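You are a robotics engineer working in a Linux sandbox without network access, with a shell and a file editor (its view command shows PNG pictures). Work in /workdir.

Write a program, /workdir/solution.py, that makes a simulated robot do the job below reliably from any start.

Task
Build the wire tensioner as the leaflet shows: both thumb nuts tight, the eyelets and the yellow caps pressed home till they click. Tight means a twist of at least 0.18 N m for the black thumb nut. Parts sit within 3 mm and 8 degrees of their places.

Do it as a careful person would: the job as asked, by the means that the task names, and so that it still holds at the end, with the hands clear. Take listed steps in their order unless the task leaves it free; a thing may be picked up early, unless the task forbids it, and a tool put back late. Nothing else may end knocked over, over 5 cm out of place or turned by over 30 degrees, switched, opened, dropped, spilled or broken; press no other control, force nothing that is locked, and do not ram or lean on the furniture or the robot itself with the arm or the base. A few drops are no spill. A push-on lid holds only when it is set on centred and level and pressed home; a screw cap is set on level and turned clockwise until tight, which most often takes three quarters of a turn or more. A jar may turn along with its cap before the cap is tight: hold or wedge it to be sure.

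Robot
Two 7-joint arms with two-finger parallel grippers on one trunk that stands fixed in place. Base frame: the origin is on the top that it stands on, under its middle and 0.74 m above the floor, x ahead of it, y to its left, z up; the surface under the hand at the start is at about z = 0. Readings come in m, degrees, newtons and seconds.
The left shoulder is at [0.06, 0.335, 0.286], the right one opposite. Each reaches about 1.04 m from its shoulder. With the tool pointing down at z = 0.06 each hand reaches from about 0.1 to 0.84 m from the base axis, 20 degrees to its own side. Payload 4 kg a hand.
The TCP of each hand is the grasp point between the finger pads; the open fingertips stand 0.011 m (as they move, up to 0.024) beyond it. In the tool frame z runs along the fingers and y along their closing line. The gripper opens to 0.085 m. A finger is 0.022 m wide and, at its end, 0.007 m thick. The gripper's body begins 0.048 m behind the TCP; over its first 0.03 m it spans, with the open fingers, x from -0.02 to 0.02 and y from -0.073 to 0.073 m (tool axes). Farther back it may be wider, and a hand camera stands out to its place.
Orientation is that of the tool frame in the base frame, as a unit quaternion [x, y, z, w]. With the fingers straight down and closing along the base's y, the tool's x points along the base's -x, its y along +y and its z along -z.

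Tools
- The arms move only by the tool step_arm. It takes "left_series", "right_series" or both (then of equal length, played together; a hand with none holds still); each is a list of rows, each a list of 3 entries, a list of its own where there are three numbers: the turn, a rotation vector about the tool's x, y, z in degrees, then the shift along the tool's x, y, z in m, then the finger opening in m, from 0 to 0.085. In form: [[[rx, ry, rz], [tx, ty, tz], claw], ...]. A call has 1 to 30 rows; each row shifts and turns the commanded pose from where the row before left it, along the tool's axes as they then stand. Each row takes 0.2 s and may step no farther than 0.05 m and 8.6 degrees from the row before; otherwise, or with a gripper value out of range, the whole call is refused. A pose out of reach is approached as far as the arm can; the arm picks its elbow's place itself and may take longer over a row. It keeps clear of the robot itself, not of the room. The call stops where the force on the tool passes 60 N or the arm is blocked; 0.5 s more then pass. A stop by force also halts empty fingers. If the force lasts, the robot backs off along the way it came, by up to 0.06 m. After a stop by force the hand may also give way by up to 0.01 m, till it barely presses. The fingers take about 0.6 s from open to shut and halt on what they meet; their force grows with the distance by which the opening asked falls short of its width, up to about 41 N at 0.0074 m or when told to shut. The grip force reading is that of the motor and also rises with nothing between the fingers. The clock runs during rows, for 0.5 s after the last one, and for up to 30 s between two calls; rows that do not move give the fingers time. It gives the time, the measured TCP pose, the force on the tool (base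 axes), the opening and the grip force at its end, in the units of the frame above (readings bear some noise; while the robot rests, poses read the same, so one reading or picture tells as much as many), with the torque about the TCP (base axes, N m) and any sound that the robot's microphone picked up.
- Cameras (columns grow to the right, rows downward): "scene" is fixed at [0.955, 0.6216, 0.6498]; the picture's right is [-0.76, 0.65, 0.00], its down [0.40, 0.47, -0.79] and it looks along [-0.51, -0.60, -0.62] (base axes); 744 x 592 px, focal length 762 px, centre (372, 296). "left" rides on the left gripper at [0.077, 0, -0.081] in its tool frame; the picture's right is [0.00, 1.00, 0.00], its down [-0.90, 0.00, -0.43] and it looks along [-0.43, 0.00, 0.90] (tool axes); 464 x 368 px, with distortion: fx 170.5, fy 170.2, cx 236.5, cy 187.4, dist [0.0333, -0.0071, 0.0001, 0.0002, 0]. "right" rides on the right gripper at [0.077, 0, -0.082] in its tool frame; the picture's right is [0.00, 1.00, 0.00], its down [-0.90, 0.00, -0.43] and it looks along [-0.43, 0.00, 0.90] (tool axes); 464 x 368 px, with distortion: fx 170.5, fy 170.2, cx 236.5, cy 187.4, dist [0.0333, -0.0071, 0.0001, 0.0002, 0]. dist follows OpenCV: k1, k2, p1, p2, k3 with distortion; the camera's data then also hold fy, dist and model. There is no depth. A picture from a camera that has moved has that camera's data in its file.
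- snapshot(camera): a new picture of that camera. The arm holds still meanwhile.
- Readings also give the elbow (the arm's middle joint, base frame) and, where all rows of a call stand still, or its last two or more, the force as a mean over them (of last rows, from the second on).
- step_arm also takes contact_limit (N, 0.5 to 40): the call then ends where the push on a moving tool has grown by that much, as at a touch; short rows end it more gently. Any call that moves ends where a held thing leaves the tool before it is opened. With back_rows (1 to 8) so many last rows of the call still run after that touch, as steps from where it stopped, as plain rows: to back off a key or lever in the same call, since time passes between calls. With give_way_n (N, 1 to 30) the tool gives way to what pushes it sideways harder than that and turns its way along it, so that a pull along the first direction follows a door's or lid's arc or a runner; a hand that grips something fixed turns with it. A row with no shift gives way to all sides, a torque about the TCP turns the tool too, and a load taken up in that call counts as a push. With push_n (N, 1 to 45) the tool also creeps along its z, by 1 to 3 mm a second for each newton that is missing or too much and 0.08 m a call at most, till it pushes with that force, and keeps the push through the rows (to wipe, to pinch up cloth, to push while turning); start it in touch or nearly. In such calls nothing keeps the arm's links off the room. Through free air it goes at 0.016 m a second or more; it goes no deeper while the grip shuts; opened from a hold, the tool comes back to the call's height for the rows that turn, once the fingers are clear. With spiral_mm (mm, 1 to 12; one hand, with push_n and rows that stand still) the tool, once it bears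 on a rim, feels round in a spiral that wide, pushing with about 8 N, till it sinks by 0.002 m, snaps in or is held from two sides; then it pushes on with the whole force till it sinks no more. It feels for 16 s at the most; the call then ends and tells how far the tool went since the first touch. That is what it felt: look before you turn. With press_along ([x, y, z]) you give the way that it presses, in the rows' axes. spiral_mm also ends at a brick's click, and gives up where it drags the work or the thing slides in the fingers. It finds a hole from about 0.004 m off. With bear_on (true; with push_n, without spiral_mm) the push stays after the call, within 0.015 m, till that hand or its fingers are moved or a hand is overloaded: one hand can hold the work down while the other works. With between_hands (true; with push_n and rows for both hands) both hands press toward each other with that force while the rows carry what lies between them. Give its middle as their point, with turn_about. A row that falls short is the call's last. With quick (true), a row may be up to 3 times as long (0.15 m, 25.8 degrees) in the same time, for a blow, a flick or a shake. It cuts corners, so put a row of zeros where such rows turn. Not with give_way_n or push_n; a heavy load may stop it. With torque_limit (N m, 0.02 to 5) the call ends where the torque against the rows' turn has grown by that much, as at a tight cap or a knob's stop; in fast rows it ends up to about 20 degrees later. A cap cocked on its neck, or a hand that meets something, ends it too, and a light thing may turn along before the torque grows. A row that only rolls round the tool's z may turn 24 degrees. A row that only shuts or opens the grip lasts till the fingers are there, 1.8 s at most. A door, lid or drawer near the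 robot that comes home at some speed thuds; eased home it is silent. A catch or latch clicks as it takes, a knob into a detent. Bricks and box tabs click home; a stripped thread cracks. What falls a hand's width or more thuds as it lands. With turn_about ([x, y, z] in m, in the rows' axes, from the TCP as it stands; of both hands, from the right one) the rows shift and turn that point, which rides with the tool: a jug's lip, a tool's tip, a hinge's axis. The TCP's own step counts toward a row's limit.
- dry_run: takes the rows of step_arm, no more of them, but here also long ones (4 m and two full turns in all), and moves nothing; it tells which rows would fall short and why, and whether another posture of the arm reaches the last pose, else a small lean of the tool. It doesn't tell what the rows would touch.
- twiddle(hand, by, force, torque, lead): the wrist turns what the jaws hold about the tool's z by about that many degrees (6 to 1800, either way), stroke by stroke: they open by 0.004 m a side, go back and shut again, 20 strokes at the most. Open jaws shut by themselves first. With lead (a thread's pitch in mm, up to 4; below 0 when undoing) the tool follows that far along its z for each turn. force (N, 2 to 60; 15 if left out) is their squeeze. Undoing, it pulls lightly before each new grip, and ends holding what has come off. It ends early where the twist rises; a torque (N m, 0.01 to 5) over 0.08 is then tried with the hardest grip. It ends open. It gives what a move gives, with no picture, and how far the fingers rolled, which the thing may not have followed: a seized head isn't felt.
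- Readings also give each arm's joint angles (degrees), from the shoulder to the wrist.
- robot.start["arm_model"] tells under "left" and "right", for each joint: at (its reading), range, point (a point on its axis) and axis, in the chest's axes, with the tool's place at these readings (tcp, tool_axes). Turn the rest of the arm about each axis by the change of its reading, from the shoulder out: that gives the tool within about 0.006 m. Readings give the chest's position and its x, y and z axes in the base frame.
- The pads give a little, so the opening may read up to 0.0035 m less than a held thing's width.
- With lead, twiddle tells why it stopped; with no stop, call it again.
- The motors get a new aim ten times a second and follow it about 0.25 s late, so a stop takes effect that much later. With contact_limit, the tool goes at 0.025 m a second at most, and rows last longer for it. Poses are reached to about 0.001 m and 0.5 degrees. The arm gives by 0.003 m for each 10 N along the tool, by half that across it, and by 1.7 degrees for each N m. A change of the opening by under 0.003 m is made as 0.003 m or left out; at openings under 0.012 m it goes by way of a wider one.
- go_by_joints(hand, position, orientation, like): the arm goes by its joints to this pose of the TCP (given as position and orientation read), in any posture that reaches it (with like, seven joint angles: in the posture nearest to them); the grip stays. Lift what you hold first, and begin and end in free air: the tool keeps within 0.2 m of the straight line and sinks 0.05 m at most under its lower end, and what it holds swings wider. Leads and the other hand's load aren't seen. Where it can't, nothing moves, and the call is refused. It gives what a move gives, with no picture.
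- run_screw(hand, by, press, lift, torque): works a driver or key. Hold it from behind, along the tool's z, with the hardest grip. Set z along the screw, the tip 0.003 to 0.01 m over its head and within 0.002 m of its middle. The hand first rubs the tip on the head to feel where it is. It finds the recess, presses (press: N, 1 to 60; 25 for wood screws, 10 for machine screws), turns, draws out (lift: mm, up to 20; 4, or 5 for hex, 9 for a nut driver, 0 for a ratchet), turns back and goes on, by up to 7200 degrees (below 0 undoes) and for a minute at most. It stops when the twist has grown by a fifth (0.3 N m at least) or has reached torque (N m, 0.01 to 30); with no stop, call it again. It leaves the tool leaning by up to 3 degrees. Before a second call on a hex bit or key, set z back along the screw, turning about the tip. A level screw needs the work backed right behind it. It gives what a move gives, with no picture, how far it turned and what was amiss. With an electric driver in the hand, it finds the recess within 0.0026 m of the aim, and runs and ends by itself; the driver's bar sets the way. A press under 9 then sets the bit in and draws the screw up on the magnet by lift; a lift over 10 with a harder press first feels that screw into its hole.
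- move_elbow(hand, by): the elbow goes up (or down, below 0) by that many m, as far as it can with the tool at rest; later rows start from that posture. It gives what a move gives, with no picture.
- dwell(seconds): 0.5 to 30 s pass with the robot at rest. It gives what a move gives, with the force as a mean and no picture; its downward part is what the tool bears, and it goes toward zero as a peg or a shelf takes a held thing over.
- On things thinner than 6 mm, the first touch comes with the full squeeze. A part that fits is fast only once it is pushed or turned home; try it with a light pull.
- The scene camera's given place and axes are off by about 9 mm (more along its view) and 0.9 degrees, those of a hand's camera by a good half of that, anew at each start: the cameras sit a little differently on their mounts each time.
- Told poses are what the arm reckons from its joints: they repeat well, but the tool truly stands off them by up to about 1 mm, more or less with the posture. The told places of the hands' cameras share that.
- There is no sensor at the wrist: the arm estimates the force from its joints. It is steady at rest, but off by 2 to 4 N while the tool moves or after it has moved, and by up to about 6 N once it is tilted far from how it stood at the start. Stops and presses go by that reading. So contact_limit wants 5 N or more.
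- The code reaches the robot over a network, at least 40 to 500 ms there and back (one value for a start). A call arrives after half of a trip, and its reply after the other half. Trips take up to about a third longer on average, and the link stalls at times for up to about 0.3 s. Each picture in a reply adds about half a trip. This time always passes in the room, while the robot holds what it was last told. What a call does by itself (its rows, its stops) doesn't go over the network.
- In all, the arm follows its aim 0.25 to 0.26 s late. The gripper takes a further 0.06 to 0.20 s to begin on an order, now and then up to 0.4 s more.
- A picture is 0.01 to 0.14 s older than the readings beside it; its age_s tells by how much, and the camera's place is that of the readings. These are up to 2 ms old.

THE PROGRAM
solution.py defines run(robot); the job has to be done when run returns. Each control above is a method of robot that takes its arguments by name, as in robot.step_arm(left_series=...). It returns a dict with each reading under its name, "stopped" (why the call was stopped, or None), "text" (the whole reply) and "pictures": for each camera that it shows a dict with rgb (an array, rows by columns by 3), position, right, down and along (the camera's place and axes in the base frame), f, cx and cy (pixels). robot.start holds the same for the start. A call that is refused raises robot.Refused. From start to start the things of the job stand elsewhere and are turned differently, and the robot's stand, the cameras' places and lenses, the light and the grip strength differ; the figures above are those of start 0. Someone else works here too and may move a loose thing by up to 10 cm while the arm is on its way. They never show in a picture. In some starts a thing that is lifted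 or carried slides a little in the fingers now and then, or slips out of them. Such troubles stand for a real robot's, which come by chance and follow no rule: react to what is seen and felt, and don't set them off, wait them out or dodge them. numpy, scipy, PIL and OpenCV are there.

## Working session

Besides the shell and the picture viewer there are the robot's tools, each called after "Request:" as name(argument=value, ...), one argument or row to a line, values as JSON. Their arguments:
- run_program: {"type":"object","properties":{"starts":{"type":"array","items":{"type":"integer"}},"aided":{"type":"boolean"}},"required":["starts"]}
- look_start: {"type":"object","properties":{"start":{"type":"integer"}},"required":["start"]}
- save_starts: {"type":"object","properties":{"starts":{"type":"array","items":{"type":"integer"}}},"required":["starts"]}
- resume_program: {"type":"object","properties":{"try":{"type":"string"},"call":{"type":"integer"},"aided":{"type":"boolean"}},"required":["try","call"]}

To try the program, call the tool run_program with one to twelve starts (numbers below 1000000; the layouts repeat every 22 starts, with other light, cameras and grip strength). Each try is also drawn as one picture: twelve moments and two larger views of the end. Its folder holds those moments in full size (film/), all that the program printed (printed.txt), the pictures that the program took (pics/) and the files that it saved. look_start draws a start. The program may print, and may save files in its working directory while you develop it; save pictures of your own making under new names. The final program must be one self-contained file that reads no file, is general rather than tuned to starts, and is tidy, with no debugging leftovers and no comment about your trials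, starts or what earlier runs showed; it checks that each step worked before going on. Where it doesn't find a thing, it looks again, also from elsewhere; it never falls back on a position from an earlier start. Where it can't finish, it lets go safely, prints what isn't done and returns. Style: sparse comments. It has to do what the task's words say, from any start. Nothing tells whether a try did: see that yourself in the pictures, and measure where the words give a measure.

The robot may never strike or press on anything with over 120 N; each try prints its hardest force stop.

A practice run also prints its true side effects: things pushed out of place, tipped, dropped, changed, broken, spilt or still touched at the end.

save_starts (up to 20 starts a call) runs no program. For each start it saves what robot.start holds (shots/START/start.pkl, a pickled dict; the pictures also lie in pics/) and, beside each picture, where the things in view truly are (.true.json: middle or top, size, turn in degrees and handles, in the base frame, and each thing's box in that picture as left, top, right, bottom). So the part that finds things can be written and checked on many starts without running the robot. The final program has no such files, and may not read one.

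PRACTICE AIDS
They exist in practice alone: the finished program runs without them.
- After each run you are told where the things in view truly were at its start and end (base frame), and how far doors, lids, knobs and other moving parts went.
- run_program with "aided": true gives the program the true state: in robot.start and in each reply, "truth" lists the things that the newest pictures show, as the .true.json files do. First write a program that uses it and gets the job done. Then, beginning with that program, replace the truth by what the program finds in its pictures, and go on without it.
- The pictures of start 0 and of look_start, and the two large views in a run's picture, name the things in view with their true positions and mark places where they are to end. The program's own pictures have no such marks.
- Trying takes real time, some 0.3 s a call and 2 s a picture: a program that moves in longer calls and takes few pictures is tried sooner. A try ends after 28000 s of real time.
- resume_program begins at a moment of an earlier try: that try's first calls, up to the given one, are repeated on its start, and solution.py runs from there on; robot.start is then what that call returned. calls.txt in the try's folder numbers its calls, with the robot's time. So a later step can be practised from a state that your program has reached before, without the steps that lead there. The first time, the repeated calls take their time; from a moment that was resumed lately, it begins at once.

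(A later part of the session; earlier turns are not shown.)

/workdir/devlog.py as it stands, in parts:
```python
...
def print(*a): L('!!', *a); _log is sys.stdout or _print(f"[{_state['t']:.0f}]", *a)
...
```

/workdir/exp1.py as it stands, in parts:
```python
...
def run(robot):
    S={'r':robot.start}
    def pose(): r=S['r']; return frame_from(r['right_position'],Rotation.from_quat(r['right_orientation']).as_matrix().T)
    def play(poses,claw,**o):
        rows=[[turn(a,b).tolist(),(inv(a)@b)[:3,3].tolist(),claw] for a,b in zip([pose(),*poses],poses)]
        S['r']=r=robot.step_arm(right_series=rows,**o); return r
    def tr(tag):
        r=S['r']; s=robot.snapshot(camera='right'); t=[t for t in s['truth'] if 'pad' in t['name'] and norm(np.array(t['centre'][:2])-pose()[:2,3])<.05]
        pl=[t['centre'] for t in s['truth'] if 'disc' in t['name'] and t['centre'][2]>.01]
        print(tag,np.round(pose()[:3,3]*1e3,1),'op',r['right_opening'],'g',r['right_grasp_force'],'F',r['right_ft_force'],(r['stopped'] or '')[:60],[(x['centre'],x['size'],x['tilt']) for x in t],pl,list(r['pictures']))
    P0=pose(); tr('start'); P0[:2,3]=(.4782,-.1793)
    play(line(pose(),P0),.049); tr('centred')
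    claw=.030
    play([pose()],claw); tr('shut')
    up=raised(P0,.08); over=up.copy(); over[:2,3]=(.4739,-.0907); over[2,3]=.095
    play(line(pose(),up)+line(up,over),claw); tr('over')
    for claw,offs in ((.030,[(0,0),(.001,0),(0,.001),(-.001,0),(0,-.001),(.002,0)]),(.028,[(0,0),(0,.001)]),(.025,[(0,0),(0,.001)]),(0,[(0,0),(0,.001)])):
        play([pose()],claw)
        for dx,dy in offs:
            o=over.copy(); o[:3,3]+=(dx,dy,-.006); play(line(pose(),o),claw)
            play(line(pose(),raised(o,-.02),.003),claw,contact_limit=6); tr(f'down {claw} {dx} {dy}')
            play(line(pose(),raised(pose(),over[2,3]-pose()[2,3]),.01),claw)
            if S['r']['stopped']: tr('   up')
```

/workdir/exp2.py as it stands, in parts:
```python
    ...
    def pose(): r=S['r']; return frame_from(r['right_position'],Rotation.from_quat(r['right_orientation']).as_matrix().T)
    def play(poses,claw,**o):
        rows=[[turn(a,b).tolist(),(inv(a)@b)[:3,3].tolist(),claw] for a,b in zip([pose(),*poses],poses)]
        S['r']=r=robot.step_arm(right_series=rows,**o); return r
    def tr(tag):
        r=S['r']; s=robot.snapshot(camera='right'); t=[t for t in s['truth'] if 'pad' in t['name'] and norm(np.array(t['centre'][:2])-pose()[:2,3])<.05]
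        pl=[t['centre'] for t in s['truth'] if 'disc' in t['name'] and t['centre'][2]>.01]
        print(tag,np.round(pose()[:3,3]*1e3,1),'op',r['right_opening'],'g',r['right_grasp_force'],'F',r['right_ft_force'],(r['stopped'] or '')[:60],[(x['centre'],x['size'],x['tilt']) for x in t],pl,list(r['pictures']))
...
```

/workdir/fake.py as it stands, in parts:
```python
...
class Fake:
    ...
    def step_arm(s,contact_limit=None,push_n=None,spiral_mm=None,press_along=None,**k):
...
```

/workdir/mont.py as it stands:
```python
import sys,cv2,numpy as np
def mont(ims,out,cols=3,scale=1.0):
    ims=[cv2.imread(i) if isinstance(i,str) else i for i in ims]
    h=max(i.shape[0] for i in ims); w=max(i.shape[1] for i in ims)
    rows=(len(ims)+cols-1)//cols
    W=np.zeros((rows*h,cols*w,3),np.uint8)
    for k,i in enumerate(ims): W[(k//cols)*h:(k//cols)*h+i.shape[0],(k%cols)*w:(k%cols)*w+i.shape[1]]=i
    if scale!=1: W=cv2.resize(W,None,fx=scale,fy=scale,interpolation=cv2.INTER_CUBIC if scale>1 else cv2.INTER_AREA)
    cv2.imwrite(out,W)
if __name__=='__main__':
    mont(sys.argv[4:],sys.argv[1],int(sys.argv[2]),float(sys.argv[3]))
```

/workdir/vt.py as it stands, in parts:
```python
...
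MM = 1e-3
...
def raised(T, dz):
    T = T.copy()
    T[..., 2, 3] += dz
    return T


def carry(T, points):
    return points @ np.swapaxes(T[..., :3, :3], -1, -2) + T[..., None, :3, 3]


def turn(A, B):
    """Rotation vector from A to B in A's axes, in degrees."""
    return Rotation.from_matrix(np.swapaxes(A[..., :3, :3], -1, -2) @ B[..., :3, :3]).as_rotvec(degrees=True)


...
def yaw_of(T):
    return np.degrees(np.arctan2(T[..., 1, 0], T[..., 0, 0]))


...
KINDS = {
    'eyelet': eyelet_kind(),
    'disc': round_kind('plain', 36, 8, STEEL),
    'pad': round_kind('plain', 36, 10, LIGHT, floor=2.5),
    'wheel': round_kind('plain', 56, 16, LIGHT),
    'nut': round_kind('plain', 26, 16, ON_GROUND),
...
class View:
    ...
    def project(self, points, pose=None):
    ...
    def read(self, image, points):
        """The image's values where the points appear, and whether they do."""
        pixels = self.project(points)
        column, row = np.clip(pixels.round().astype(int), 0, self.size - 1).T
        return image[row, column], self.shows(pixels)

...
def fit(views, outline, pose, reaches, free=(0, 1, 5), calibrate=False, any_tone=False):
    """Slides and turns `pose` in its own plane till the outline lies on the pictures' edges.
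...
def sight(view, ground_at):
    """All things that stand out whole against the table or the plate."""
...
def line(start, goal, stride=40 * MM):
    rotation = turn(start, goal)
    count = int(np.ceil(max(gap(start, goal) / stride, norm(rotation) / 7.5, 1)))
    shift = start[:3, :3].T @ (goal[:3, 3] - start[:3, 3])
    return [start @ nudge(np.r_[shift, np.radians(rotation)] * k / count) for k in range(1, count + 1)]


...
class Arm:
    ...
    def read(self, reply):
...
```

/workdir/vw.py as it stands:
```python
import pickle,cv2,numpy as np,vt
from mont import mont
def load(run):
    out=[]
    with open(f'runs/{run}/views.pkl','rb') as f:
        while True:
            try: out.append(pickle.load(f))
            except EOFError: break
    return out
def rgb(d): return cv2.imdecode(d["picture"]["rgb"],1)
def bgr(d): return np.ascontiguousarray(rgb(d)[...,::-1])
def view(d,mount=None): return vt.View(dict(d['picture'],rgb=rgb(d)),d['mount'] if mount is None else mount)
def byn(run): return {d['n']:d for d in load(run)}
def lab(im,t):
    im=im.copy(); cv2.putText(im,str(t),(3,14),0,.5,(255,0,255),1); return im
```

Request:
resume_program(
  try="014_start2",
  call=270,
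)

```text
start 2: the program ran to its end; ended at 425 s after 64 calls; force stops 0; side effects: none; picture: runs/017_start2/film.png
truly, at the start (base frame, m): tensioner plate middle [0.55, -0.055, 0.029], turned 0.0 degrees; steel pressure disc middle [0.362, -0.029, 0.004], turned 167.0 degrees; white wiper pad middle [0.333, -0.107, 0.005], turned -15.0 degrees; white wiper pad middle [0.478, -0.179, 0.005], turned -100.0 degrees; steel pressure disc middle [0.475, -0.291, 0.004], turned -44.0 degrees; tension wheel middle [0.49, 0.145, 0.008], turned -153.0 degrees; orange dancer arm middle [0.735, 0.139, 0.016], turned 96.0 degrees; pink guide pulley middle [0.632, 0.173, 0.006], turned -111.0 degrees; pink guide pulley middle [0.831, 0.04, 0.006], turned -118.0 degrees; black thumb nut middle [0.314, 0.029, 0.008], turned 7.0 degrees; black thumb nut middle [0.259, 0.019, 0.008], turned 64.0 degrees; yellow retaining cap middle [0.601, -0.199, 0.007], turned 5.0 degrees; yellow retaining cap middle [0.534, 0.074, 0.007], turned 60.0 degrees; yellow retaining cap middle [0.756, -0.213, 0.007], turned 156.0 degrees; red wire eyelet middle [0.69, -0.19, 0.007], turned -171.0 degrees; red wire eyelet middle [0.786, -0.07, 0.007], turned -25.0 degrees
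truly, at the end (base frame, m): tensioner plate middle [0.549, -0.056, 0.029], turned 0.0 degrees; steel pressure disc middle [0.474, -0.091, 0.018], turned 165.0 degrees; white wiper pad middle [0.333, -0.107, 0.005], turned -15.0 degrees; white wiper pad middle [0.478, -0.179, 0.005], turned -100.0 degrees; steel pressure disc middle [0.475, -0.291, 0.004], turned -44.0 degrees; tension wheel middle [0.49, 0.145, 0.008], turned -153.0 degrees; orange dancer arm middle [0.735, 0.139, 0.016], turned 96.0 degrees; pink guide pulley middle [0.632, 0.173, 0.006], turned -111.0 degrees; pink guide pulley middle [0.831, 0.04, 0.006], turned -118.0 degrees; black thumb nut middle [0.314, 0.029, 0.008], turned 7.0 degrees; black thumb nut middle [0.259, 0.019, 0.008], turned 64.0 degrees; yellow retaining cap middle [0.601, -0.199, 0.007], turned 5.0 degrees; yellow retaining cap middle [0.534, 0.074, 0.007], turned 60.0 degrees; yellow retaining cap middle [0.756, -0.213, 0.007], turned 156.0 degrees; red wire eyelet middle [0.417, -0.09, 0.024], turned -180.0 degrees; red wire eyelet middle [0.681, -0.006, 0.023], turned 180.0 degrees
correct in place [[0.2, 0.3, -0.5], [-0.4, -0.6, -0.3], [0.0, 0.5, -0.1], [0.0, 0.4, -0.2], [0.9, -1.1, 0.9], [-0.3, 0.6, -0.5], [-0.8, -0.6, 0.3]]
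zero rows [[-0.7, -0.5, 0.2], [-0.7, -0.5, 0.2], [-0.7, -0.5, 0.2]]
2mm down corrected [[0.5, 0.2, -0.1], [0.4, 0.0, -0.2], [-0.6, -0.1, -0.1], [-0.3, -0.3, 0.1], [0.8, 0.4, 0.1], [-0.5, -0.2, -0.3], [-0.2, -0.2, 0.7], [0.0, 0.0, -0.7]]
2mm down raw [[0.0, -0.1, -1.0], [0.3, 0.0, 0.1], [0.6, 0.2, 0.0], [0.3, 0.0, 0.8], [0.4, 0.1, 0.3], [0.3, 0.2, 0.9], [0.2, 0.1, 0.7], [0.0, -0.1, 0.5]]
2mm down corrected cl [[0.3, 0.2, 0.2], [0.0, -0.1, -0.2], [0.2, -0.1, -0.5], [-0.4, 0.6, 0.2], [0.4, 0.3, 0.1], [-0.3, -1.2, -0.1], [-0.6, 0.7, -0.1], [0.9, 0.0, 0.8]]
.5mm down raw [[0.7, 0.4, 0.2], [0.7, 0.4, 0.8], [0.8, 0.2, 0.0], [0.7, 0.2, 0.6], [0.9, 0.3, 0.1], [0.9, 0.3, 0.7], [0.8, 0.1, 0.0], [0.8, 0.1, 0.6]]
10mm updown raw [[0.8, 0.1, 0.0], [1.0, 0.0, 0.0], [0.4, -0.1, 0.7], [0.2, -0.1, 0.0], [1.0, -0.1, 0.7], [0.7, -0.1, 0.4], [0.5, 0.6, -0.3], [0.8, -0.1, 0.4]]
10mm updown raw cl [[0.5, -0.3, 0.3], [0.7, -0.1, 0.6], [0.9, 0.0, 0.2], [0.7, 0.0, 0.4], [0.4, 0.1, -0.1], [0.7, 0.2, 0.2], [0.2, 0.0, 0.1], [1.1, 0.3, 0.3]]
.3mm side raw [[0.7, 0.0, 0.5], [0.4, -0.1, 0.5], [0.1, -0.1, 0.4], [0.8, 0.3, 0.4], [0.4, 0.0, 0.7], [0.1, -0.1, 0.6]]
```

```bash
cd /workdir; python - <<'E'
s=open('exp1.py').read()
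s=s[:s.index("    P0=pose()")]+'''    P0=pose(); P0[:2,3]=(.4782,-.1793)
    play(line(pose(),P0),.049); tr('centred')
    claw=0
    play([pose()],claw); tr('shut')
    up=raised(P0,.08); over=up.copy(); over[:2,3]=(.4739,-.0907); over[2,3]=.086
    play(line(pose(),up)+line(up,over),claw); play([over],claw); tr('over')
    aim=over.copy()
    def raw(poses,**o):
        nonlocal aim
        rows=[[turn(a,b).tolist(),(inv(a)@b)[:3,3].tolist(),claw] for a,b in zip([aim,*poses],poses)]
        S['r']=robot.step_arm(right_series=rows,**o); aim=poses[-1]
    out=[]
    for dy in (0,.7,-.7,1.4,-1.4):
        row=[]
        for dx in (0,.7,-.7,1.4,-1.4):
            o=over.copy(); o[:2,3]+=(dx*MM,dy*MM); top=aim.copy(); top[2,3]=over[2,3]
            raw([top,top,o,o,raised(o,-.003),raised(o,-.006)]); p=(pose()[:3,3]-over[:3,3])*1e3
            row.append(f"{p[0]:.1f},{p[1]:.1f}:{p[2]:.1f}/{S['r']['right_ft_force'][2]:.0f}"+('!' if S['r']['stopped'] else ''))
        print(' '.join(row)); tr('  ')
'''
open('exp2.py','w').write(s)
E
cat vt.py exp2.py > solution.py
```

```text
(no output)
```

Request:
resume_program(
  try="014_start2",
  call=270,
  aided=true,
)

```text
start 2: the program ran to its end; ended at 417 s after 37 calls; force stops 0; side effects: wt felt is still touched; picture: runs/018_start2/film.png
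truly, at the start (base frame, m): tensioner plate middle [0.55, -0.055, 0.029], turned 0.0 degrees; steel pressure disc middle [0.362, -0.029, 0.004], turned 167.0 degrees; white wiper pad middle [0.333, -0.107, 0.005], turned -15.0 degrees; white wiper pad middle [0.478, -0.179, 0.005], turned -100.0 degrees; steel pressure disc middle [0.475, -0.291, 0.004], turned -44.0 degrees; tension wheel middle [0.49, 0.145, 0.008], turned -153.0 degrees; orange dancer arm middle [0.735, 0.139, 0.016], turned 96.0 degrees; pink guide pulley middle [0.632, 0.173, 0.006], turned -111.0 degrees; pink guide pulley middle [0.831, 0.04, 0.006], turned -118.0 degrees; black thumb nut middle [0.314, 0.029, 0.008], turned 7.0 degrees; black thumb nut middle [0.259, 0.019, 0.008], turned 64.0 degrees; yellow retaining cap middle [0.601, -0.199, 0.007], turned 5.0 degrees; yellow retaining cap middle [0.534, 0.074, 0.007], turned 60.0 degrees; yellow retaining cap middle [0.756, -0.213, 0.007], turned 156.0 degrees; red wire eyelet middle [0.69, -0.19, 0.007], turned -171.0 degrees; red wire eyelet middle [0.786, -0.07, 0.007], turned -25.0 degrees
truly, at the end (base frame, m): tensioner plate middle [0.549, -0.056, 0.029], turned 0.0 degrees; steel pressure disc middle [0.474, -0.091, 0.018], turned 165.0 degrees; white wiper pad middle [0.333, -0.107, 0.005], turned -15.0 degrees; white wiper pad middle [0.473, -0.092, 0.064], turned -98.0 degrees; steel pressure disc middle [0.475, -0.291, 0.004], turned -44.0 degrees; tension wheel middle [0.49, 0.145, 0.008], turned -153.0 degrees; orange dancer arm middle [0.735, 0.139, 0.016], turned 96.0 degrees; pink guide pulley middle [0.632, 0.173, 0.006], turned -111.0 degrees; pink guide pulley middle [0.831, 0.04, 0.006], turned -118.0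 degrees; black thumb nut middle [0.314, 0.029, 0.008], turned 7.0 degrees; black thumb nut middle [0.259, 0.019, 0.008], turned 64.0 degrees; yellow retaining cap middle [0.601, -0.199, 0.007], turned 5.0 degrees; yellow retaining cap middle [0.534, 0.074, 0.007], turned 60.0 degrees; yellow retaining cap middle [0.756, -0.213, 0.007], turned 156.0 degrees; red wire eyelet middle [0.417, -0.09, 0.024], turned -180.0 degrees; red wire eyelet middle [0.681, -0.006, 0.023], turned 180.0 degrees
centred [ 478.4 -178.8   24.6] op 0.0492 g 0.0 F [1.6, 2.2, 0.7]  [([0.478, -0.179, 0.005], [0.036, 0.036, 0.01], 0)] [[0.474, -0.091, 0.018]] []
shut [ 478.1 -179.5   25.7] op 0.0264 g 23.7 F [0.6, 2.0, 0.6]  [([0.478, -0.179, 0.005], [0.036, 0.036, 0.01], 0)] [[0.474, -0.091, 0.018]] []
over [474.3 -91.7  86.3] op 0.0264 g 23.9 F [-1.0, 1.0, -0.6]  [([0.474, -0.092, 0.066], [0.036, 0.036, 0.01], 0)] [[0.474, -0.091, 0.018]] []
0.1,-1.0:-2.0/8 0.4,0.4:-3.4/5 -0.6,0.1:-3.7/4 1.5,-0.5:-2.0/8 -1.5,0.1:-3.4/4
   [472.4 -90.6  82.6] op 0.0264 g 23.7 F [0.4, 2.6, 4.3]  [([0.473, -0.09, 0.062], [0.036, 0.036, 0.01], 0)] [[0.474, -0.091, 0.018]] []
0.2,0.3:-3.7/3 1.0,0.6:-3.3/5 -0.7,0.1:-3.8/5 1.3,0.7:-2.8/6 -0.9,0.1:-3.7/2
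   [473.  -90.6  82.3] op 0.026 g 22.6 F [1.3, 1.3, 2.5]  [([0.473, -0.09, 0.062], [0.036, 0.036, 0.01], 0)] [[0.474, -0.091, 0.018]] []
0.5,-0.8:-2.2/8 0.8,-0.7:-2.3/6 -0.7,-1.5:-2.4/4 1.6,-0.8:-2.2/6 -1.1,0.0:-3.6/3
   [472.8 -90.7  82.4] op 0.0264 g 23.1 F [0.2, 2.4, 3.3]  [([0.473, -0.09, 0.062], [0.036, 0.036, 0.01], 1)] [[0.474, -0.091, 0.018]] []
0.0,0.4:-3.8/4 0.4,0.6:-3.7/4 -0.2,0.4:-3.9/4 1.2,1.0:-3.3/5 -0.6,0.3:-3.9/4
   [473.3 -90.4  82.1] op 0.026 g 22.1 F [-0.7, -0.2, 3.6]  [([0.473, -0.09, 0.062], [0.036, 0.036, 0.01], 1)] [[0.474, -0.091, 0.018]] []
-0.5,-1.6:-2.3/6 0.9,-1.9:-2.4/5 -0.8,-1.4:-2.6/6 1.2,-1.5:-2.8/7 -1.6,-2.0:-2.4/4
   [472.3 -92.7  83.6] op 0.0264 g 23.0 F [0.5, 0.6, 4.2]  [([0.472, -0.092, 0.064], [0.036, 0.036, 0.01], 1)] [[0.474, -0.091, 0.018]] []
```

```bash
cd /workdir; python - <<'E'
s=open('exp2.py').read()
s=s[:s.index("    out=[]")]+'''    def st(): 
        p=(pose()[:3,3]-over[:3,3])*1e3; r=S['r']
        return f"{p[0]:.1f},{p[1]:.1f}:{p[2]:.1f}/{r['right_ft_force'][2]:.0f} op{r['right_opening']*1e3:.1f} g{r['right_grasp_force']}"+('!' if r['stopped'] else '')
    o=over.copy(); o[:2,3]+=(-.5*MM,.7*MM)
    raw([o]); raw([raised(o,-.006)]); print('full',st())
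    for d in (8,10,12): raw([raised(o,-d*MM)]); print(' press',d,st())
    raw([raised(o,-.006)]); print('back',st()); raw([o]); tr('up'); raw([raised(o,-.006)])
    for claw in (.020,.024,.027,.030):
        raw([aim]); raw([aim]*2); print(claw,st())
        raw([raised(o,-.009)]); print('   deeper',st()); raw([raised(o,-.006)])
    tr('end')
    raw(line(aim,raised(o,-.037),.003),contact_limit=6); tr('down')
'''
open('exp3.py','w').write(s)
E
cat vt.py exp3.py > solution.py
```

```text
(no output)
```

Request:
resume_program(
  try="014_start2",
  call=270,
  aided=true,
)

```text
start 2: the program ran to its end; ended at 398 s after 35 calls; force stops 0; side effects: wt felt is still touched; picture: runs/019_start2/film.png
truly, at the start (base frame, m): tensioner plate middle [0.55, -0.055, 0.029], turned 0.0 degrees; steel pressure disc middle [0.362, -0.029, 0.004], turned 167.0 degrees; white wiper pad middle [0.333, -0.107, 0.005], turned -15.0 degrees; white wiper pad middle [0.478, -0.179, 0.005], turned -100.0 degrees; steel pressure disc middle [0.475, -0.291, 0.004], turned -44.0 degrees; tension wheel middle [0.49, 0.145, 0.008], turned -153.0 degrees; orange dancer arm middle [0.735, 0.139, 0.016], turned 96.0 degrees; pink guide pulley middle [0.632, 0.173, 0.006], turned -111.0 degrees; pink guide pulley middle [0.831, 0.04, 0.006], turned -118.0 degrees; black thumb nut middle [0.314, 0.029, 0.008], turned 7.0 degrees; black thumb nut middle [0.259, 0.019, 0.008], turned 64.0 degrees; yellow retaining cap middle [0.601, -0.199, 0.007], turned 5.0 degrees; yellow retaining cap middle [0.534, 0.074, 0.007], turned 60.0 degrees; yellow retaining cap middle [0.756, -0.213, 0.007], turned 156.0 degrees; red wire eyelet middle [0.69, -0.19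, 0.007], turned -171.0 degrees; red wire eyelet middle [0.786, -0.07, 0.007], turned -25.0 degrees
truly, at the end (base frame, m): tensioner plate middle [0.549, -0.056, 0.029], turned 0.0 degrees; steel pressure disc middle [0.474, -0.09, 0.018], turned 165.0 degrees; white wiper pad middle [0.333, -0.107, 0.005], turned -15.0 degrees; white wiper pad middle [0.474, -0.091, 0.027], turned -92.0 degrees; steel pressure disc middle [0.475, -0.291, 0.004], turned -44.0 degrees; tension wheel middle [0.49, 0.145, 0.008], turned -153.0 degrees; orange dancer arm middle [0.735, 0.139, 0.016], turned 96.0 degrees; pink guide pulley middle [0.632, 0.173, 0.006], turned -111.0 degrees; pink guide pulley middle [0.831, 0.04, 0.006], turned -118.0 degrees; black thumb nut middle [0.314, 0.029, 0.008], turned 7.0 degrees; black thumb nut middle [0.259, 0.019, 0.008], turned 64.0 degrees; yellow retaining cap middle [0.601, -0.199, 0.007], turned 5.0 degrees; yellow retaining cap middle [0.534, 0.074, 0.007], turned 60.0 degrees; yellow retaining cap middle [0.756, -0.213, 0.007], turned 156.0 degrees; red wire eyelet middle [0.417, -0.09, 0.024], turned -180.0 degrees; red wire eyelet middle [0.681, -0.006, 0.023], turned 180.0 degrees
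centred [ 478.4 -178.8   24.6] op 0.0492 g 0.0 F [1.6, 2.2, 0.7]  [([0.478, -0.179, 0.005], [0.036, 0.036, 0.01], 0)] [[0.474, -0.091, 0.018]] []
shut [ 478.1 -179.5   25.7] op 0.0264 g 23.7 F [0.6, 2.0, 0.6]  [([0.478, -0.179, 0.005], [0.036, 0.036, 0.01], 0)] [[0.474, -0.091, 0.018]] []
over [473.8 -90.5  86.3] op 0.0264 g 23.6 F [-0.5, 0.6, -0.2]  [([0.474, -0.09, 0.066], [0.036, 0.036, 0.01], 0)] [[0.474, -0.091, 0.018]] []
full -0.5,0.3:-3.4/6 op26.4 g23.0
 press 8 -0.5,0.3:-3.5/9 op26.4 g23.8
 press 10 -0.4,0.3:-3.4/13 op26.4 g23.2
 press 12 -0.4,0.4:-3.4/17 op26.4 g23.2
back -0.3,0.4:-3.5/8 op26.4 g23.5
up [473.4 -89.7  86. ] op 0.0264 g 23.0 F [-0.8, 2.4, -0.1]  [([0.474, -0.089, 0.065], [0.036, 0.036, 0.01], 0)] [[0.474, -0.091, 0.018]] []
0.02 -0.4,0.3:-3.5/1 op26.4 g23.7
   deeper -0.3,0.3:-3.5/10 op26.4 g23.3
0.024 -0.2,0.3:-3.6/0 op28.1 g13.2
   deeper 0.0,0.4:-3.8/10 op28.1 g13.1
0.027 0.0,0.3:-3.7/0 op27.2 g0.1
   deeper -1.0,0.9:-8.8/0 op27.2 g0.0
0.03 -0.7,0.3:-5.8/-0 op30.0 g0.1
   deeper -0.8,0.3:-9.3/-1 op30.0 g0.2
end [473.4 -90.2  80.2] op 0.03 g 0.1 F [-0.3, 1.5, -1.9]  [([0.474, -0.09, 0.027], [0.036, 0.036, 0.01], 0)] [[0.474, -0.091, 0.018]] []
down [473.2 -90.3  54.9] op 0.0304 g 0.0 F [-1.7, 0.1, 0.2] stopped in row 11 (right hand): the force on the tool change [([0.474, -0.091, 0.027], [0.036, 0.036, 0.01], 0)] [[0.474, -0.09, 0.018]] []
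```

```bash
cd /workdir; python - <<'E'
s=open('exp1.py').read()
s=s[:s.index("    P0=pose()")]+'''    P0=pose()
    def settle(G,claw):
        for _ in range(5):
            e=G[:3,3]-pose()[:3,3]
            if norm(e[:2])<.0003: break
            N=G.copy(); N[:3,3]-=.3*e; play([N],claw)
    for at,off in (((.4782,-.1793),(1.5,0)),((.333,-.107),(-1.,.8))):
        P=P0.copy(); P[:2,3]=at
        play(line(pose(),raised(P,.08))+line(raised(P,.08),P),.049); settle(P,.049); tr('centred')
        play([pose()],0); tr('shut')
        up=raised(P,.08); over=up.copy(); over[:2,3]=np.array((.4737,-.0904))+np.array(off)*MM; over[2,3]=.087
        play(line(pose(),up)+line(up,over),0); settle(over,0); tr('over')
        play(line(pose(),raised(pose(),-.006),.002),0); tr('seated')
        play([pose()],.0335); tr('eased')
        play(line(pose(),raised(pose(),-.012),.002),.0335); tr('down')
        play([pose()],.049); play(line(pose(),raised(pose(),.06)),.049); tr('free')
'''
open('exp3.py','w').write(s)
E
cat vt.py exp3.py > solution.py
```

```text
(no output)
```

Request:
resume_program(
  try="014_start2",
  call=270,
  aided=true,
)

```text
start 2: the program ran to its end; ended at 402 s after 43 calls; force stops 0; side effects: none; picture: runs/020_start2/film.png
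truly, at the start (base frame, m): tensioner plate middle [0.55, -0.055, 0.029], turned 0.0 degrees; steel pressure disc middle [0.362, -0.029, 0.004], turned 167.0 degrees; white wiper pad middle [0.333, -0.107, 0.005], turned -15.0 degrees; white wiper pad middle [0.478, -0.179, 0.005], turned -100.0 degrees; steel pressure disc middle [0.475, -0.291, 0.004], turned -44.0 degrees; tension wheel middle [0.49, 0.145, 0.008], turned -153.0 degrees; orange dancer arm middle [0.735, 0.139, 0.016], turned 96.0 degrees; pink guide pulley middle [0.632, 0.173, 0.006], turned -111.0 degrees; pink guide pulley middle [0.831, 0.04, 0.006], turned -118.0 degrees; black thumb nut middle [0.314, 0.029, 0.008], turned 7.0 degrees; black thumb nut middle [0.259, 0.019, 0.008], turned 64.0 degrees; yellow retaining cap middle [0.601, -0.199, 0.007], turned 5.0 degrees; yellow retaining cap middle [0.534, 0.074, 0.007], turned 60.0 degrees; yellow retaining cap middle [0.756, -0.213, 0.007], turned 156.0 degrees; red wire eyelet middle [0.69, -0.19, 0.007], turned -171.0 degrees; red wire eyelet middle [0.786, -0.07, 0.007], turned -25.0 degrees
truly, at the end (base frame, m): tensioner plate middle [0.549, -0.056, 0.029], turned 0.0 degrees; steel pressure disc middle [0.474, -0.091, 0.018], turned 165.0 degrees; white wiper pad middle [0.473, -0.09, 0.037], turned -6.0 degrees; white wiper pad middle [0.474, -0.091, 0.027], turned -86.0 degrees; steel pressure disc middle [0.475, -0.291, 0.004], turned -44.0 degrees; tension wheel middle [0.49, 0.145, 0.008], turned -153.0 degrees; orange dancer arm middle [0.735, 0.139, 0.016], turned 96.0 degrees; pink guide pulley middle [0.632, 0.173, 0.006], turned -111.0 degrees; pink guide pulley middle [0.831, 0.04, 0.006], turned -118.0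 degrees; black thumb nut middle [0.314, 0.029, 0.008], turned 7.0 degrees; black thumb nut middle [0.259, 0.019, 0.008], turned 64.0 degrees; yellow retaining cap middle [0.601, -0.199, 0.007], turned 5.0 degrees; yellow retaining cap middle [0.534, 0.074, 0.007], turned 60.0 degrees; yellow retaining cap middle [0.756, -0.213, 0.007], turned 156.0 degrees; red wire eyelet middle [0.417, -0.09, 0.024], turned -180.0 degrees; red wire eyelet middle [0.681, -0.006, 0.023], turned 180.0 degrees
centred [ 478.5 -179.5   25.1] op 0.0492 g 0.1 F [-1.1, 1.2, -0.4]  [([0.478, -0.179, 0.005], [0.036, 0.036, 0.01], 0)] [[0.474, -0.091, 0.018]] []
shut [ 478.4 -179.2   25.7] op 0.0264 g 23.5 F [-1.4, 1.9, 2.0]  [([0.479, -0.179, 0.005], [0.036, 0.036, 0.01], 0)] [[0.474, -0.091, 0.018]] []
over [475.  -90.2  85.8] op 0.0264 g 23.6 F [0.2, 1.3, 0.3]  [([0.475, -0.09, 0.065], [0.036, 0.036, 0.01], 0)] [[0.474, -0.091, 0.018]] []
seated [474.6 -89.9  83.1] op 0.0264 g 23.7 F [-2.3, -0.5, 5.7]  [([0.475, -0.09, 0.062], [0.036, 0.036, 0.01], 0)] [[0.474, -0.091, 0.018]] []
eased [474.5 -90.   83. ] op 0.0335 g 0.1 F [-1.1, 0.5, 0.0]  [([0.473, -0.091, 0.027], [0.036, 0.036, 0.01], 0)] [[0.474, -0.091, 0.018]] []
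down [474.2 -90.3  67.7] op 0.0332 g 0.1 F [-1.1, 1.9, 0.8]  [([0.473, -0.091, 0.027], [0.036, 0.036, 0.01], 0)] [[0.474, -0.091, 0.018]] []
free [474.7 -90.3 128.6] op 0.0492 g 0.0 F [-0.3, 0.5, -1.2]  [([0.473, -0.091, 0.027], [0.036, 0.036, 0.01], 0)] [[0.474, -0.091, 0.018]] []
centred [ 333.8 -106.8   25.5] op 0.0496 g 0.0 F [0.4, 0.9, -0.7]  [([0.333, -0.107, 0.005], [0.036, 0.036, 0.01], 0)] [[0.474, -0.091, 0.018]] []
shut [ 333.7 -106.6   25.9] op 0.0264 g 26.1 F [0.9, 1.9, 1.2]  [([0.333, -0.107, 0.005], [0.036, 0.036, 0.01], 0)] [[0.474, -0.091, 0.018]] []
over [472.7 -89.3  86.7] op 0.0264 g 25.0 F [0.1, 1.2, -1.4]  [([0.473, -0.089, 0.066], [0.036, 0.036, 0.01], 0), ([0.473, -0.091, 0.027], [0.036, 0.036, 0.01], 0)] [[0.474, -0.091, 0.018]] []
seated [473.7 -90.3  83. ] op 0.026 g 25.1 F [1.8, 0.1, 7.2]  [([0.473, -0.09, 0.062], [0.036, 0.036, 0.01], 0), ([0.473, -0.091, 0.027], [0.036, 0.036, 0.01], 0)] [[0.474, -0.091, 0.018]] []
eased [473.4 -90.3  82.9] op 0.0332 g 0.1 F [-0.3, 1.5, 1.5]  [([0.473, -0.09, 0.037], [0.036, 0.036, 0.01], 0), ([0.474, -0.091, 0.027], [0.036, 0.036, 0.01], 0)] [[0.474, -0.091, 0.018]] []
down [472.7 -90.1  69.2] op 0.0332 g 0.1 F [-0.8, 2.3, 0.0]  [([0.473, -0.09, 0.037], [0.036, 0.036, 0.01], 0), ([0.474, -0.091, 0.027], [0.036, 0.036, 0.01], 0)] [[0.474, -0.091, 0.018]] []
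free [472.9 -89.4 129.1] op 0.0492 g 0.0 F [-0.3, 1.7, -1.3]  [([0.473, -0.09, 0.037], [0.036, 0.036, 0.01], 0), ([0.474, -0.091, 0.027], [0.036, 0.036, 0.01], 0)] [[0.474, -0.091, 0.018]] []
```

```bash
cd /workdir; cat > t_load.py <<'E'
import vw,vt,sys,numpy as np
from vt import *
for run in sys.argv[1:]:
    A=None
    for d in vw.load(run):
        if not d['load']: continue
        kind,inhand=d['load']; v=vw.view(d); exp=d['pose']@inhand; K=KINDS[kind]
        t=min(d['truth'],key=lambda t:norm(np.array(t['centre'])-exp[:3,3])); c=carry(inv(exp),np.array([t['centre']]))[0]*1e3
        r=[]
        for tone in (False,True):
            p,s=fit([v],K.outline,exp,(4,2,1.5),(0,),any_tone=tone); r.append(f'{(inv(exp)@p)[0,3]*1e3:5.2f} s{s:.2f}')
        if d['where'][-2]=='take' or 'follow_plate' in d['where']: print(run[4:],d['n'],kind,d['where'][-2],'true x %.1f z %.1f'%(c[0],c[2]-K.height*500),r)
E
python t_load.py 014_start2 014_start3 | awk 'NR<=90' | cut -c1-110
```

```text
start2 31 eyelet take true x 0.4 z 0.8 [' 0.34 s0.74', ' 0.34 s0.69']
start2 47 eyelet take true x -0.2 z 0.8 ['-0.30 s0.54', '-0.30 s0.46']
start2 65 eyelet take true x 0.8 z 0.8 [' 0.36 s0.46', '-0.09 s0.48']
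start2 70 eyelet look true x 1.8 z 0.7 [' 0.22 s0.24', '-0.33 s0.33']
start2 89 eyelet take true x -19.3 z 0.7 ['-0.40 s0.52', '-0.41 s0.43']
start2 102 eyelet take true x 0.2 z 0.8 ['-0.11 s0.65', '-0.14 s0.57']
start2 117 eyelet take true x -1.3 z 0.7 [' 0.50 s0.80', ' 0.09 s0.70']
start2 121 eyelet look true x -0.2 z 0.9 ['-1.11 s0.70', '-1.13 s0.70']
start2 139 eyelet take true x -0.4 z 0.7 ['-0.81 s0.30', '-0.44 s0.37']
start2 143 eyelet look true x -0.5 z 0.2 ['-1.18 s0.46', '-1.78 s0.52']
start2 186 disc take true x 0.0 z 0.0 [' 0.34 s0.69', ' 0.37 s0.69']
start2 189 disc look true x -0.0 z -0.0 [' 0.51 s0.25', ' 0.53 s0.47']
start2 202 disc take true x -0.7 z -0.0 ['-0.29 s0.75', '-0.28 s0.75']
start2 205 disc look true x -0.3 z 0.3 ['-0.35 s0.22', '-0.47 s0.44']
start2 218 disc take true x -0.2 z 0.0 [' 0.61 s0.72', ' 0.63 s0.72']
start2 221 disc look true x 0.0 z -0.6 [' 1.13 s0.38', ' 1.23 s0.50']
start2 233 pad take true x 0.0 z 0.0 [' 0.53 s0.22', ' 0.27 s0.34']
start2 236 pad look true x -0.0 z 0.1 [' 0.16 s0.25', ' 0.12 s0.31']
start2 257 pad take true x -0.3 z 0.0 [' 0.28 s0.19', ' 0.10 s0.22']
start2 260 pad look true x -0.8 z -0.1 ['-0.05 s0.22', ' 0.05 s0.34']
start2 281 pad take true x -0.2 z -0.0 ['-0.36 s0.28', '-0.34 s0.34']
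start2 284 pad look true x -0.3 z -0.1 [' 0.27 s0.31', ' 0.21 s0.34']
start2 305 pad take true x 0.0 z -0.0 [' 0.30 s0.25', ' 0.33 s0.25']
start2 308 pad look true x -0.0 z 0.3 [' 0.73 s0.22', ' 0.74 s0.25']
start2 329 pad take true x -0.6 z -0.0 ['-0.35 s0.12', '-0.26 s0.22']
start2 332 pad look true x -0.8 z -0.2 [' 0.59 s0.16', ' 0.59 s0.19']
start2 353 pad take true x -0.3 z 0.0 [' 0.35 s0.19', ' 0.47 s0.19']
start2 356 pad look true x -0.7 z 0.9 [' 0.16 s0.25', ' 0.26 s0.28']
start2 377 pad take true x -0.5 z 0.0 [' 0.23 s0.22', ' 0.25 s0.28']
start2 380 pad look true x 0.1 z -0.2 [' 0.86 s0.25', ' 0.88 s0.28']
start2 401 pad take true x -0.7 z -0.0 [' 0.03 s0.25', '-0.00 s0.28']
start2 404 pad look true x -1.2 z -0.2 ['-0.07 s0.28', '-0.10 s0.28']
start2 425 pad take true x 0.1 z 0.0 [' 0.92 s0.22', ' 0.91 s0.28']
start2 428 pad look true x -0.3 z -0.6 [' 0.97 s0.19', ' 0.95 s0.25']
start2 449 pad take true x -0.8 z -0.0 ['-0.07 s0.22', '-0.06 s0.25']
start2 452 pad look true x -0.2 z 0.3 [' 0.75 s0.22', ' 0.77 s0.25']
start2 473 pad take true x 0.4 z -0.0 [' 0.49 s0.22', ' 0.44 s0.22']
start2 476 pad look true x 0.1 z -0.1 [' 1.50 s0.19', ' 1.33 s0.22']
start2 489 pad take true x -0.5 z 0.0 ['-0.17 s0.19', '-0.20 s0.25']
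start2 492 pad look true x -1.0 z 0.3 ['-0.35 s0.34', '-0.26 s0.31']
start2 513 pad take true x -0.1 z 0.0 [' 0.22 s0.28', ' 0.35 s0.22']
start2 516 pad look true x -0.5 z 0.4 [' 0.11 s0.25', ' 0.08 s0.25']
start2 537 pad take true x -0.9 z 0.0 [' 0.41 s0.25', ' 0.46 s0.28']
start2 540 pad look true x -0.6 z -0.1 ['-0.01 s0.31', '-0.39 s0.31']
start2 561 pad take true x -0.0 z 0.0 [' 0.53 s0.19', ' 0.48 s0.28']
start2 564 pad look true x 0.4 z -0.0 [' 0.67 s0.19', ' 0.75 s0.22']
start2 585 pad take true x -0.4 z 0.0 [' 0.37 s0.25', ' 0.44 s0.28']
start2 588 pad look true x 0.5 z -0.0 [' 1.10 s0.22', ' 1.15 s0.28']
start3 31 eyelet take true x 0.3 z 0.8 [' 0.39 s0.70', ' 0.39 s0.65']
start3 45 eyelet take true x -0.5 z 0.7 [' 1.23 s0.67', ' 2.43 s0.46']
start3 49 eyelet look true x 0.0 z 0.4 [' 0.75 s0.59', ' 0.55 s0.61']
start3 87 eyelet take true x -0.2 z 0.8 [' 0.67 s0.48', ' 0.56 s0.44']
start3 91 eyelet look true x 0.5 z -0.3 ['-0.11 s0.41', '-0.20 s0.48']
start3 115 disc take true x -0.5 z 0.0 ['-0.29 s0.81', '-0.29 s0.81']
start3 118 disc look true x -0.7 z -0.3 ['-0.01 s0.81', ' 0.03 s0.84']
start3 137 pad take true x 0.1 z 0.0 [' 0.07 s0.22', '-0.19 s0.25']
start3 140 pad look true x -0.4 z -0.3 [' 1.32 s0.16', ' 0.10 s0.34']
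start3 153 pad take true x 1.2 z -0.0 [' 0.71 s0.28', ' 0.59 s0.25']
start3 156 pad look true x 1.0 z 0.1 [' 1.08 s0.19', ' 0.88 s0.31']
start3 177 pad take true x -0.2 z -0.0 ['-0.16 s0.22', '-0.41 s0.31']
start3 180 pad look true x 0.6 z -0.4 [' 1.47 s0.16', ' 0.40 s0.28']
start3 193 pad take true x 0.8 z -0.0 [' 0.61 s0.25', ' 0.67 s0.34']
start3 196 pad look true x 0.9 z -0.5 [' 1.13 s0.19', ' 1.07 s0.28']
start3 217 pad take true x 1.1 z -0.0 [' 0.50 s0.19', ' 0.25 s0.31']
start3 220 pad look true x 0.5 z -0.1 [' 1.65 s0.12', ' 1.25 s0.25']
start3 233 pad take true x 0.2 z 0.0 [' 0.26 s0.22', ' 0.28 s0.25']
start3 236 pad look true x 0.4 z 0.5 [' 0.24 s0.22', ' 0.24 s0.31']
start3 257 pad take true x -0.1 z -0.0 ['-0.04 s0.28', '-0.03 s0.34']
start3 260 pad look true x -0.5 z -0.3 [' 0.38 s0.25', ' 0.34 s0.34']
start3 281 pad take true x 0.8 z -0.0 [' 0.53 s0.22', ' 0.58 s0.31']
start3 284 pad look true x 0.8 z 0.2 [' 1.15 s0.25', ' 1.15 s0.34']
start3 302 pad take true x 0.4 z -0.0 ['-0.30 s0.31', '-0.34 s0.28']
start3 305 pad look true x 0.2 z 0.6 [' 0.38 s0.31', ' 0.04 s0.38']
```

```bash
cd /workdir; python - <<'E'
import vw,vt,cv2,numpy as np
from vt import *
V=vw.byn('014_start2')
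print({k:v for k,v in V[85]['picture'].items() if k!='rgb'})
ims=[]
for n in (82,85,89,143,139,121):
    d=V[n]; v=vw.view(d); im=vw.bgr(d)
    for t in sight(v,lambda p:0):
        if t.colour=='red':
            print(n,t.kind,np.round(t.pose[:3,3]*1e3),round(float(yaw_of(t.pose))),round(t.support,2),round(t.seen_from,2))
            if t.kind:
                for p in v.project(carry(t.pose,KINDS[t.kind].outline[:,:3])): im[int(p[1])%368,int(p[0])%464]=(255,255,0)
    ims.append(vw.lab(im,n))
vw.mont(ims,'v/a.png',3,1.3)
E
```

```text
{'position': array([ 0.7822, -0.0688,  0.2111]), 'right': array([-0.2169, -0.9762, -0.0018]), 'down': array([-0.9761,  0.2169,  0.0061]), 'along': array([-0.0056,  0.0031, -1.    ]), 'f': 170.5, 'cx': 236.5, 'cy': 187.4, 'fy': 170.2, 'dist': array([ 0.0333, -0.0071,  0.0001,  0.0002,  0.    ]), 'model': 'radial', 'age_s': 0.029}
85 eyelet [786. -70.   0.] -25 1.0 0.22
89 eyelet [787. -71.   0.] -26 0.87 0.14
121 None [693.  -6.   0.] 89 0.0 0.23
```

View /workdir/v/a.png

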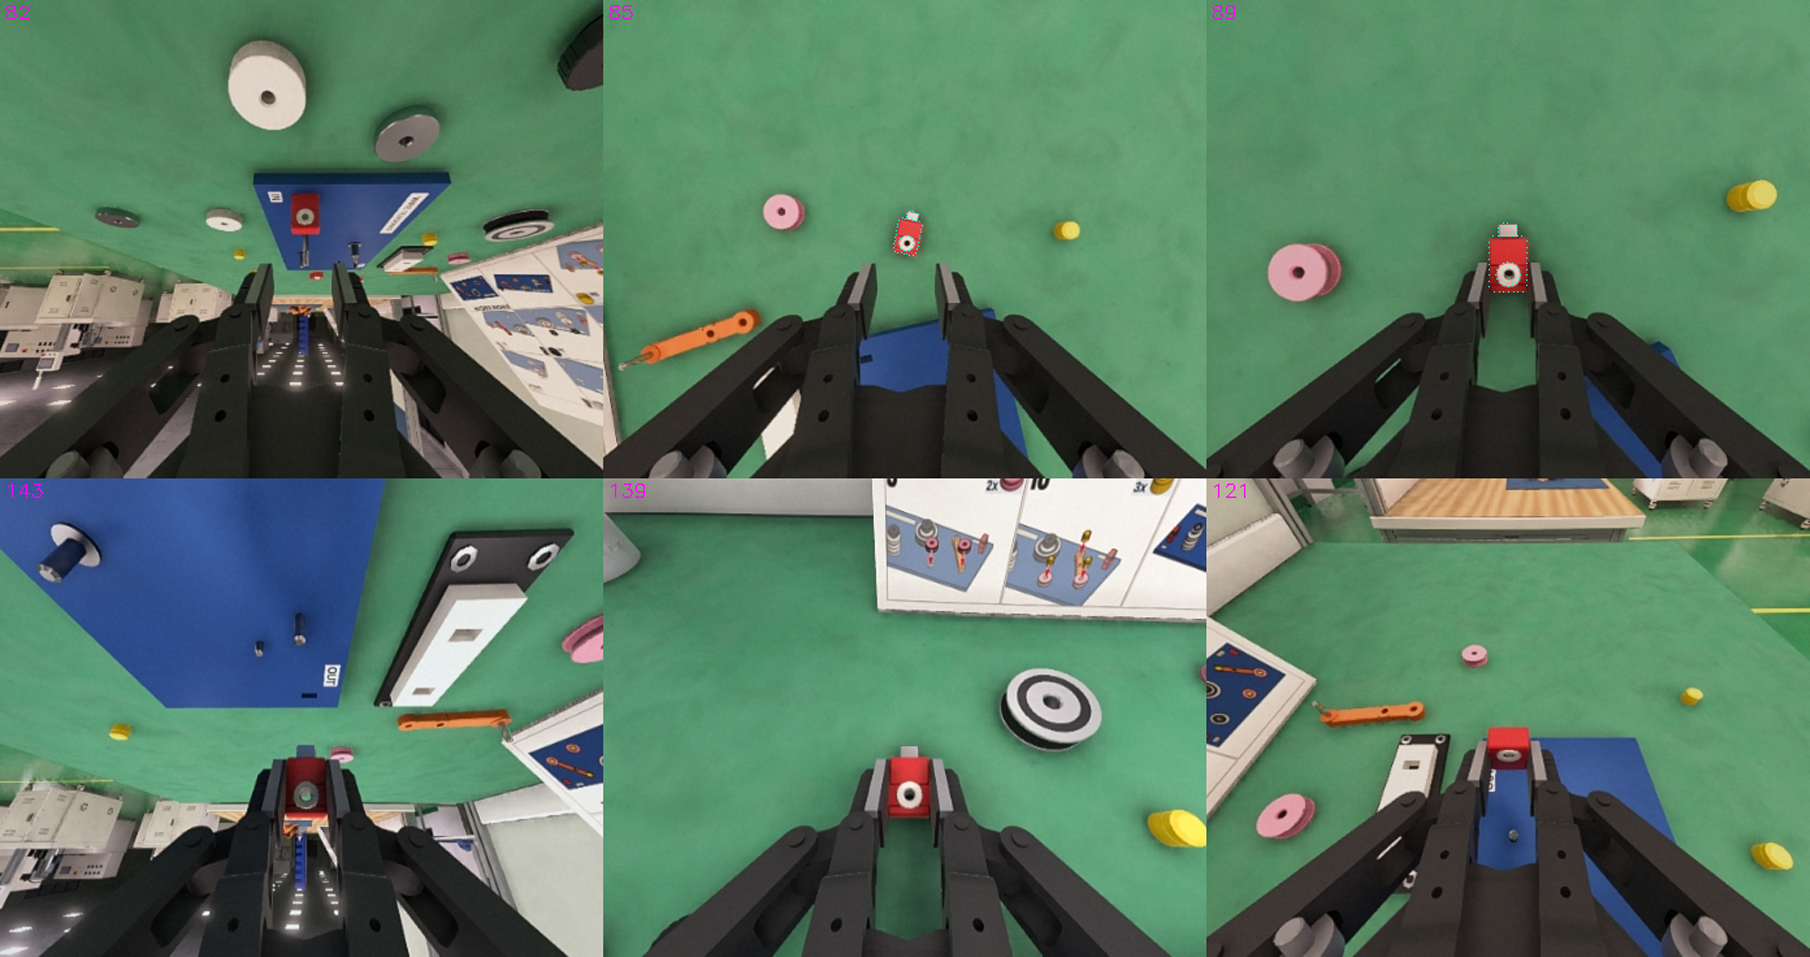

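```bash
cd /workdir; awk '$2>=124 && $2<=139' runs/014_start2/calls.txt | cut -c1-100; grep -h -A3 "load shift" runs/014_start[03]/log.txt | grep "contact_limit\|push_n" | head -8 | cut -c1-250; python - <<'E'
s=open('exp1.py').read().replace('right','left')
s=s[:s.index("    def tr(tag)")]+'''    claw=0; aim=pose(); print(np.round(aim[:3,3]*1e3,1))
    over=aim.copy(); over[:3,3]=(.3979,-.0899,.0505)
    def raw(poses,**o):
        nonlocal aim
        rows=[[turn(a,b).tolist(),(inv(a)@b)[:3,3].tolist(),claw] for a,b in zip([aim,*poses],poses)]
        S['r']=robot.step_arm(left_series=rows,**o); aim=poses[-1]
    for axis in (0,1):
        row=[]
        for d in (0,.5,-.5,1,-1,1.5,-1.5,2,-2,2.7,-2.7):
            o=over.copy(); o[axis,3]+=d*MM; top=aim.copy(); top[2,3]=over[2,3]
            raw([top,top,o]); a=(pose()[:3,3]-over[:3,3])*1e3
            raw([raised(o,-.003),raised(o,-.005),raised(o,-.007)]); p=(pose()[:3,3]-over[:3,3])*1e3
            print(f"{a[0]:.1f},{a[1]:.1f} -> {p[0]:.1f},{p[1]:.1f}:{p[2]:.1f} {S['r']['left_ft_force']}"+('!' if S['r']['stopped'] else ''))
    top=aim.copy(); top[2,3]=over[2,3]; raw([top]); raw(line(aim,raised(aim,-.012),.003),contact_limit=6); print(S['r']['text'][:500])
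'''
open('exp3.py','w').write(s)
E
cat vt.py exp3.py > solution.py
```

```text
86 124.8 s move_elbow
87 124.9 s snapshot
88 125.9 s step_arm
89 126.7 s step_arm
90 128.0 s step_arm
91 138.1 s step_arm
92 138.9 s step_arm
[37 71s]     step_arm {'contact_limit': 6} (425.8,249.2,27.1 y134.8) F [2.2, -0.6, -0.6] op 0.022 q  []
[54 96s]     step_arm {'contact_limit': 6} (313.5,91.0,46.3 y171.0) F [-0.2, -1.8, 2.0] op 0.022 q  ['stopped in row 4 (right hand): TOUCH']
[55 105s]     step_arm {'push_n': 8} (311.1,89.1,42.3 y169.3) F [0.6, -1.1, -2.0] op 0.022 q  ['the right tool went since the first touch: [-0.0024, -0.0019, -0.0041]', 'stopped in row 5 (right hand): it sank and bears again, or is held from two side
[77 139s]     step_arm {'contact_limit': 6} (205.6,-75.2,26.4 y0.1) F [0.2, 0.2, 4.9] op 0.04 q  []
[36 64s]     step_arm {'contact_limit': 6} (452.4,-228.7,26.2 y-60.1) F [1.3, 1.0, 5.3] op 0.022 q  []
[52 85s]     step_arm {'contact_limit': 6} (257.6,108.7,47.5 y91.0) F [-0.9, 0.7, 2.0] op 0.022 q  []
[94 137s]     step_arm {'contact_limit': 6} (346.2,-110.9,43.0 y-90.1) F [-3.6, -0.3, -1.5] op 0.022 q  ['stopped in row 4 (left hand): TOUCH']
[95 150s]     step_arm {'push_n': 8} (341.4,-108.7,39.6 y-93.4) F [-4.6, 1.0, 0.2] op 0.022 q  ['the left tool went since the first touch: [-0.0052, 0.0022, -0.0041]', 'stopped in row 5 (left hand): it sank and bears again, or is held from two sides'
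```

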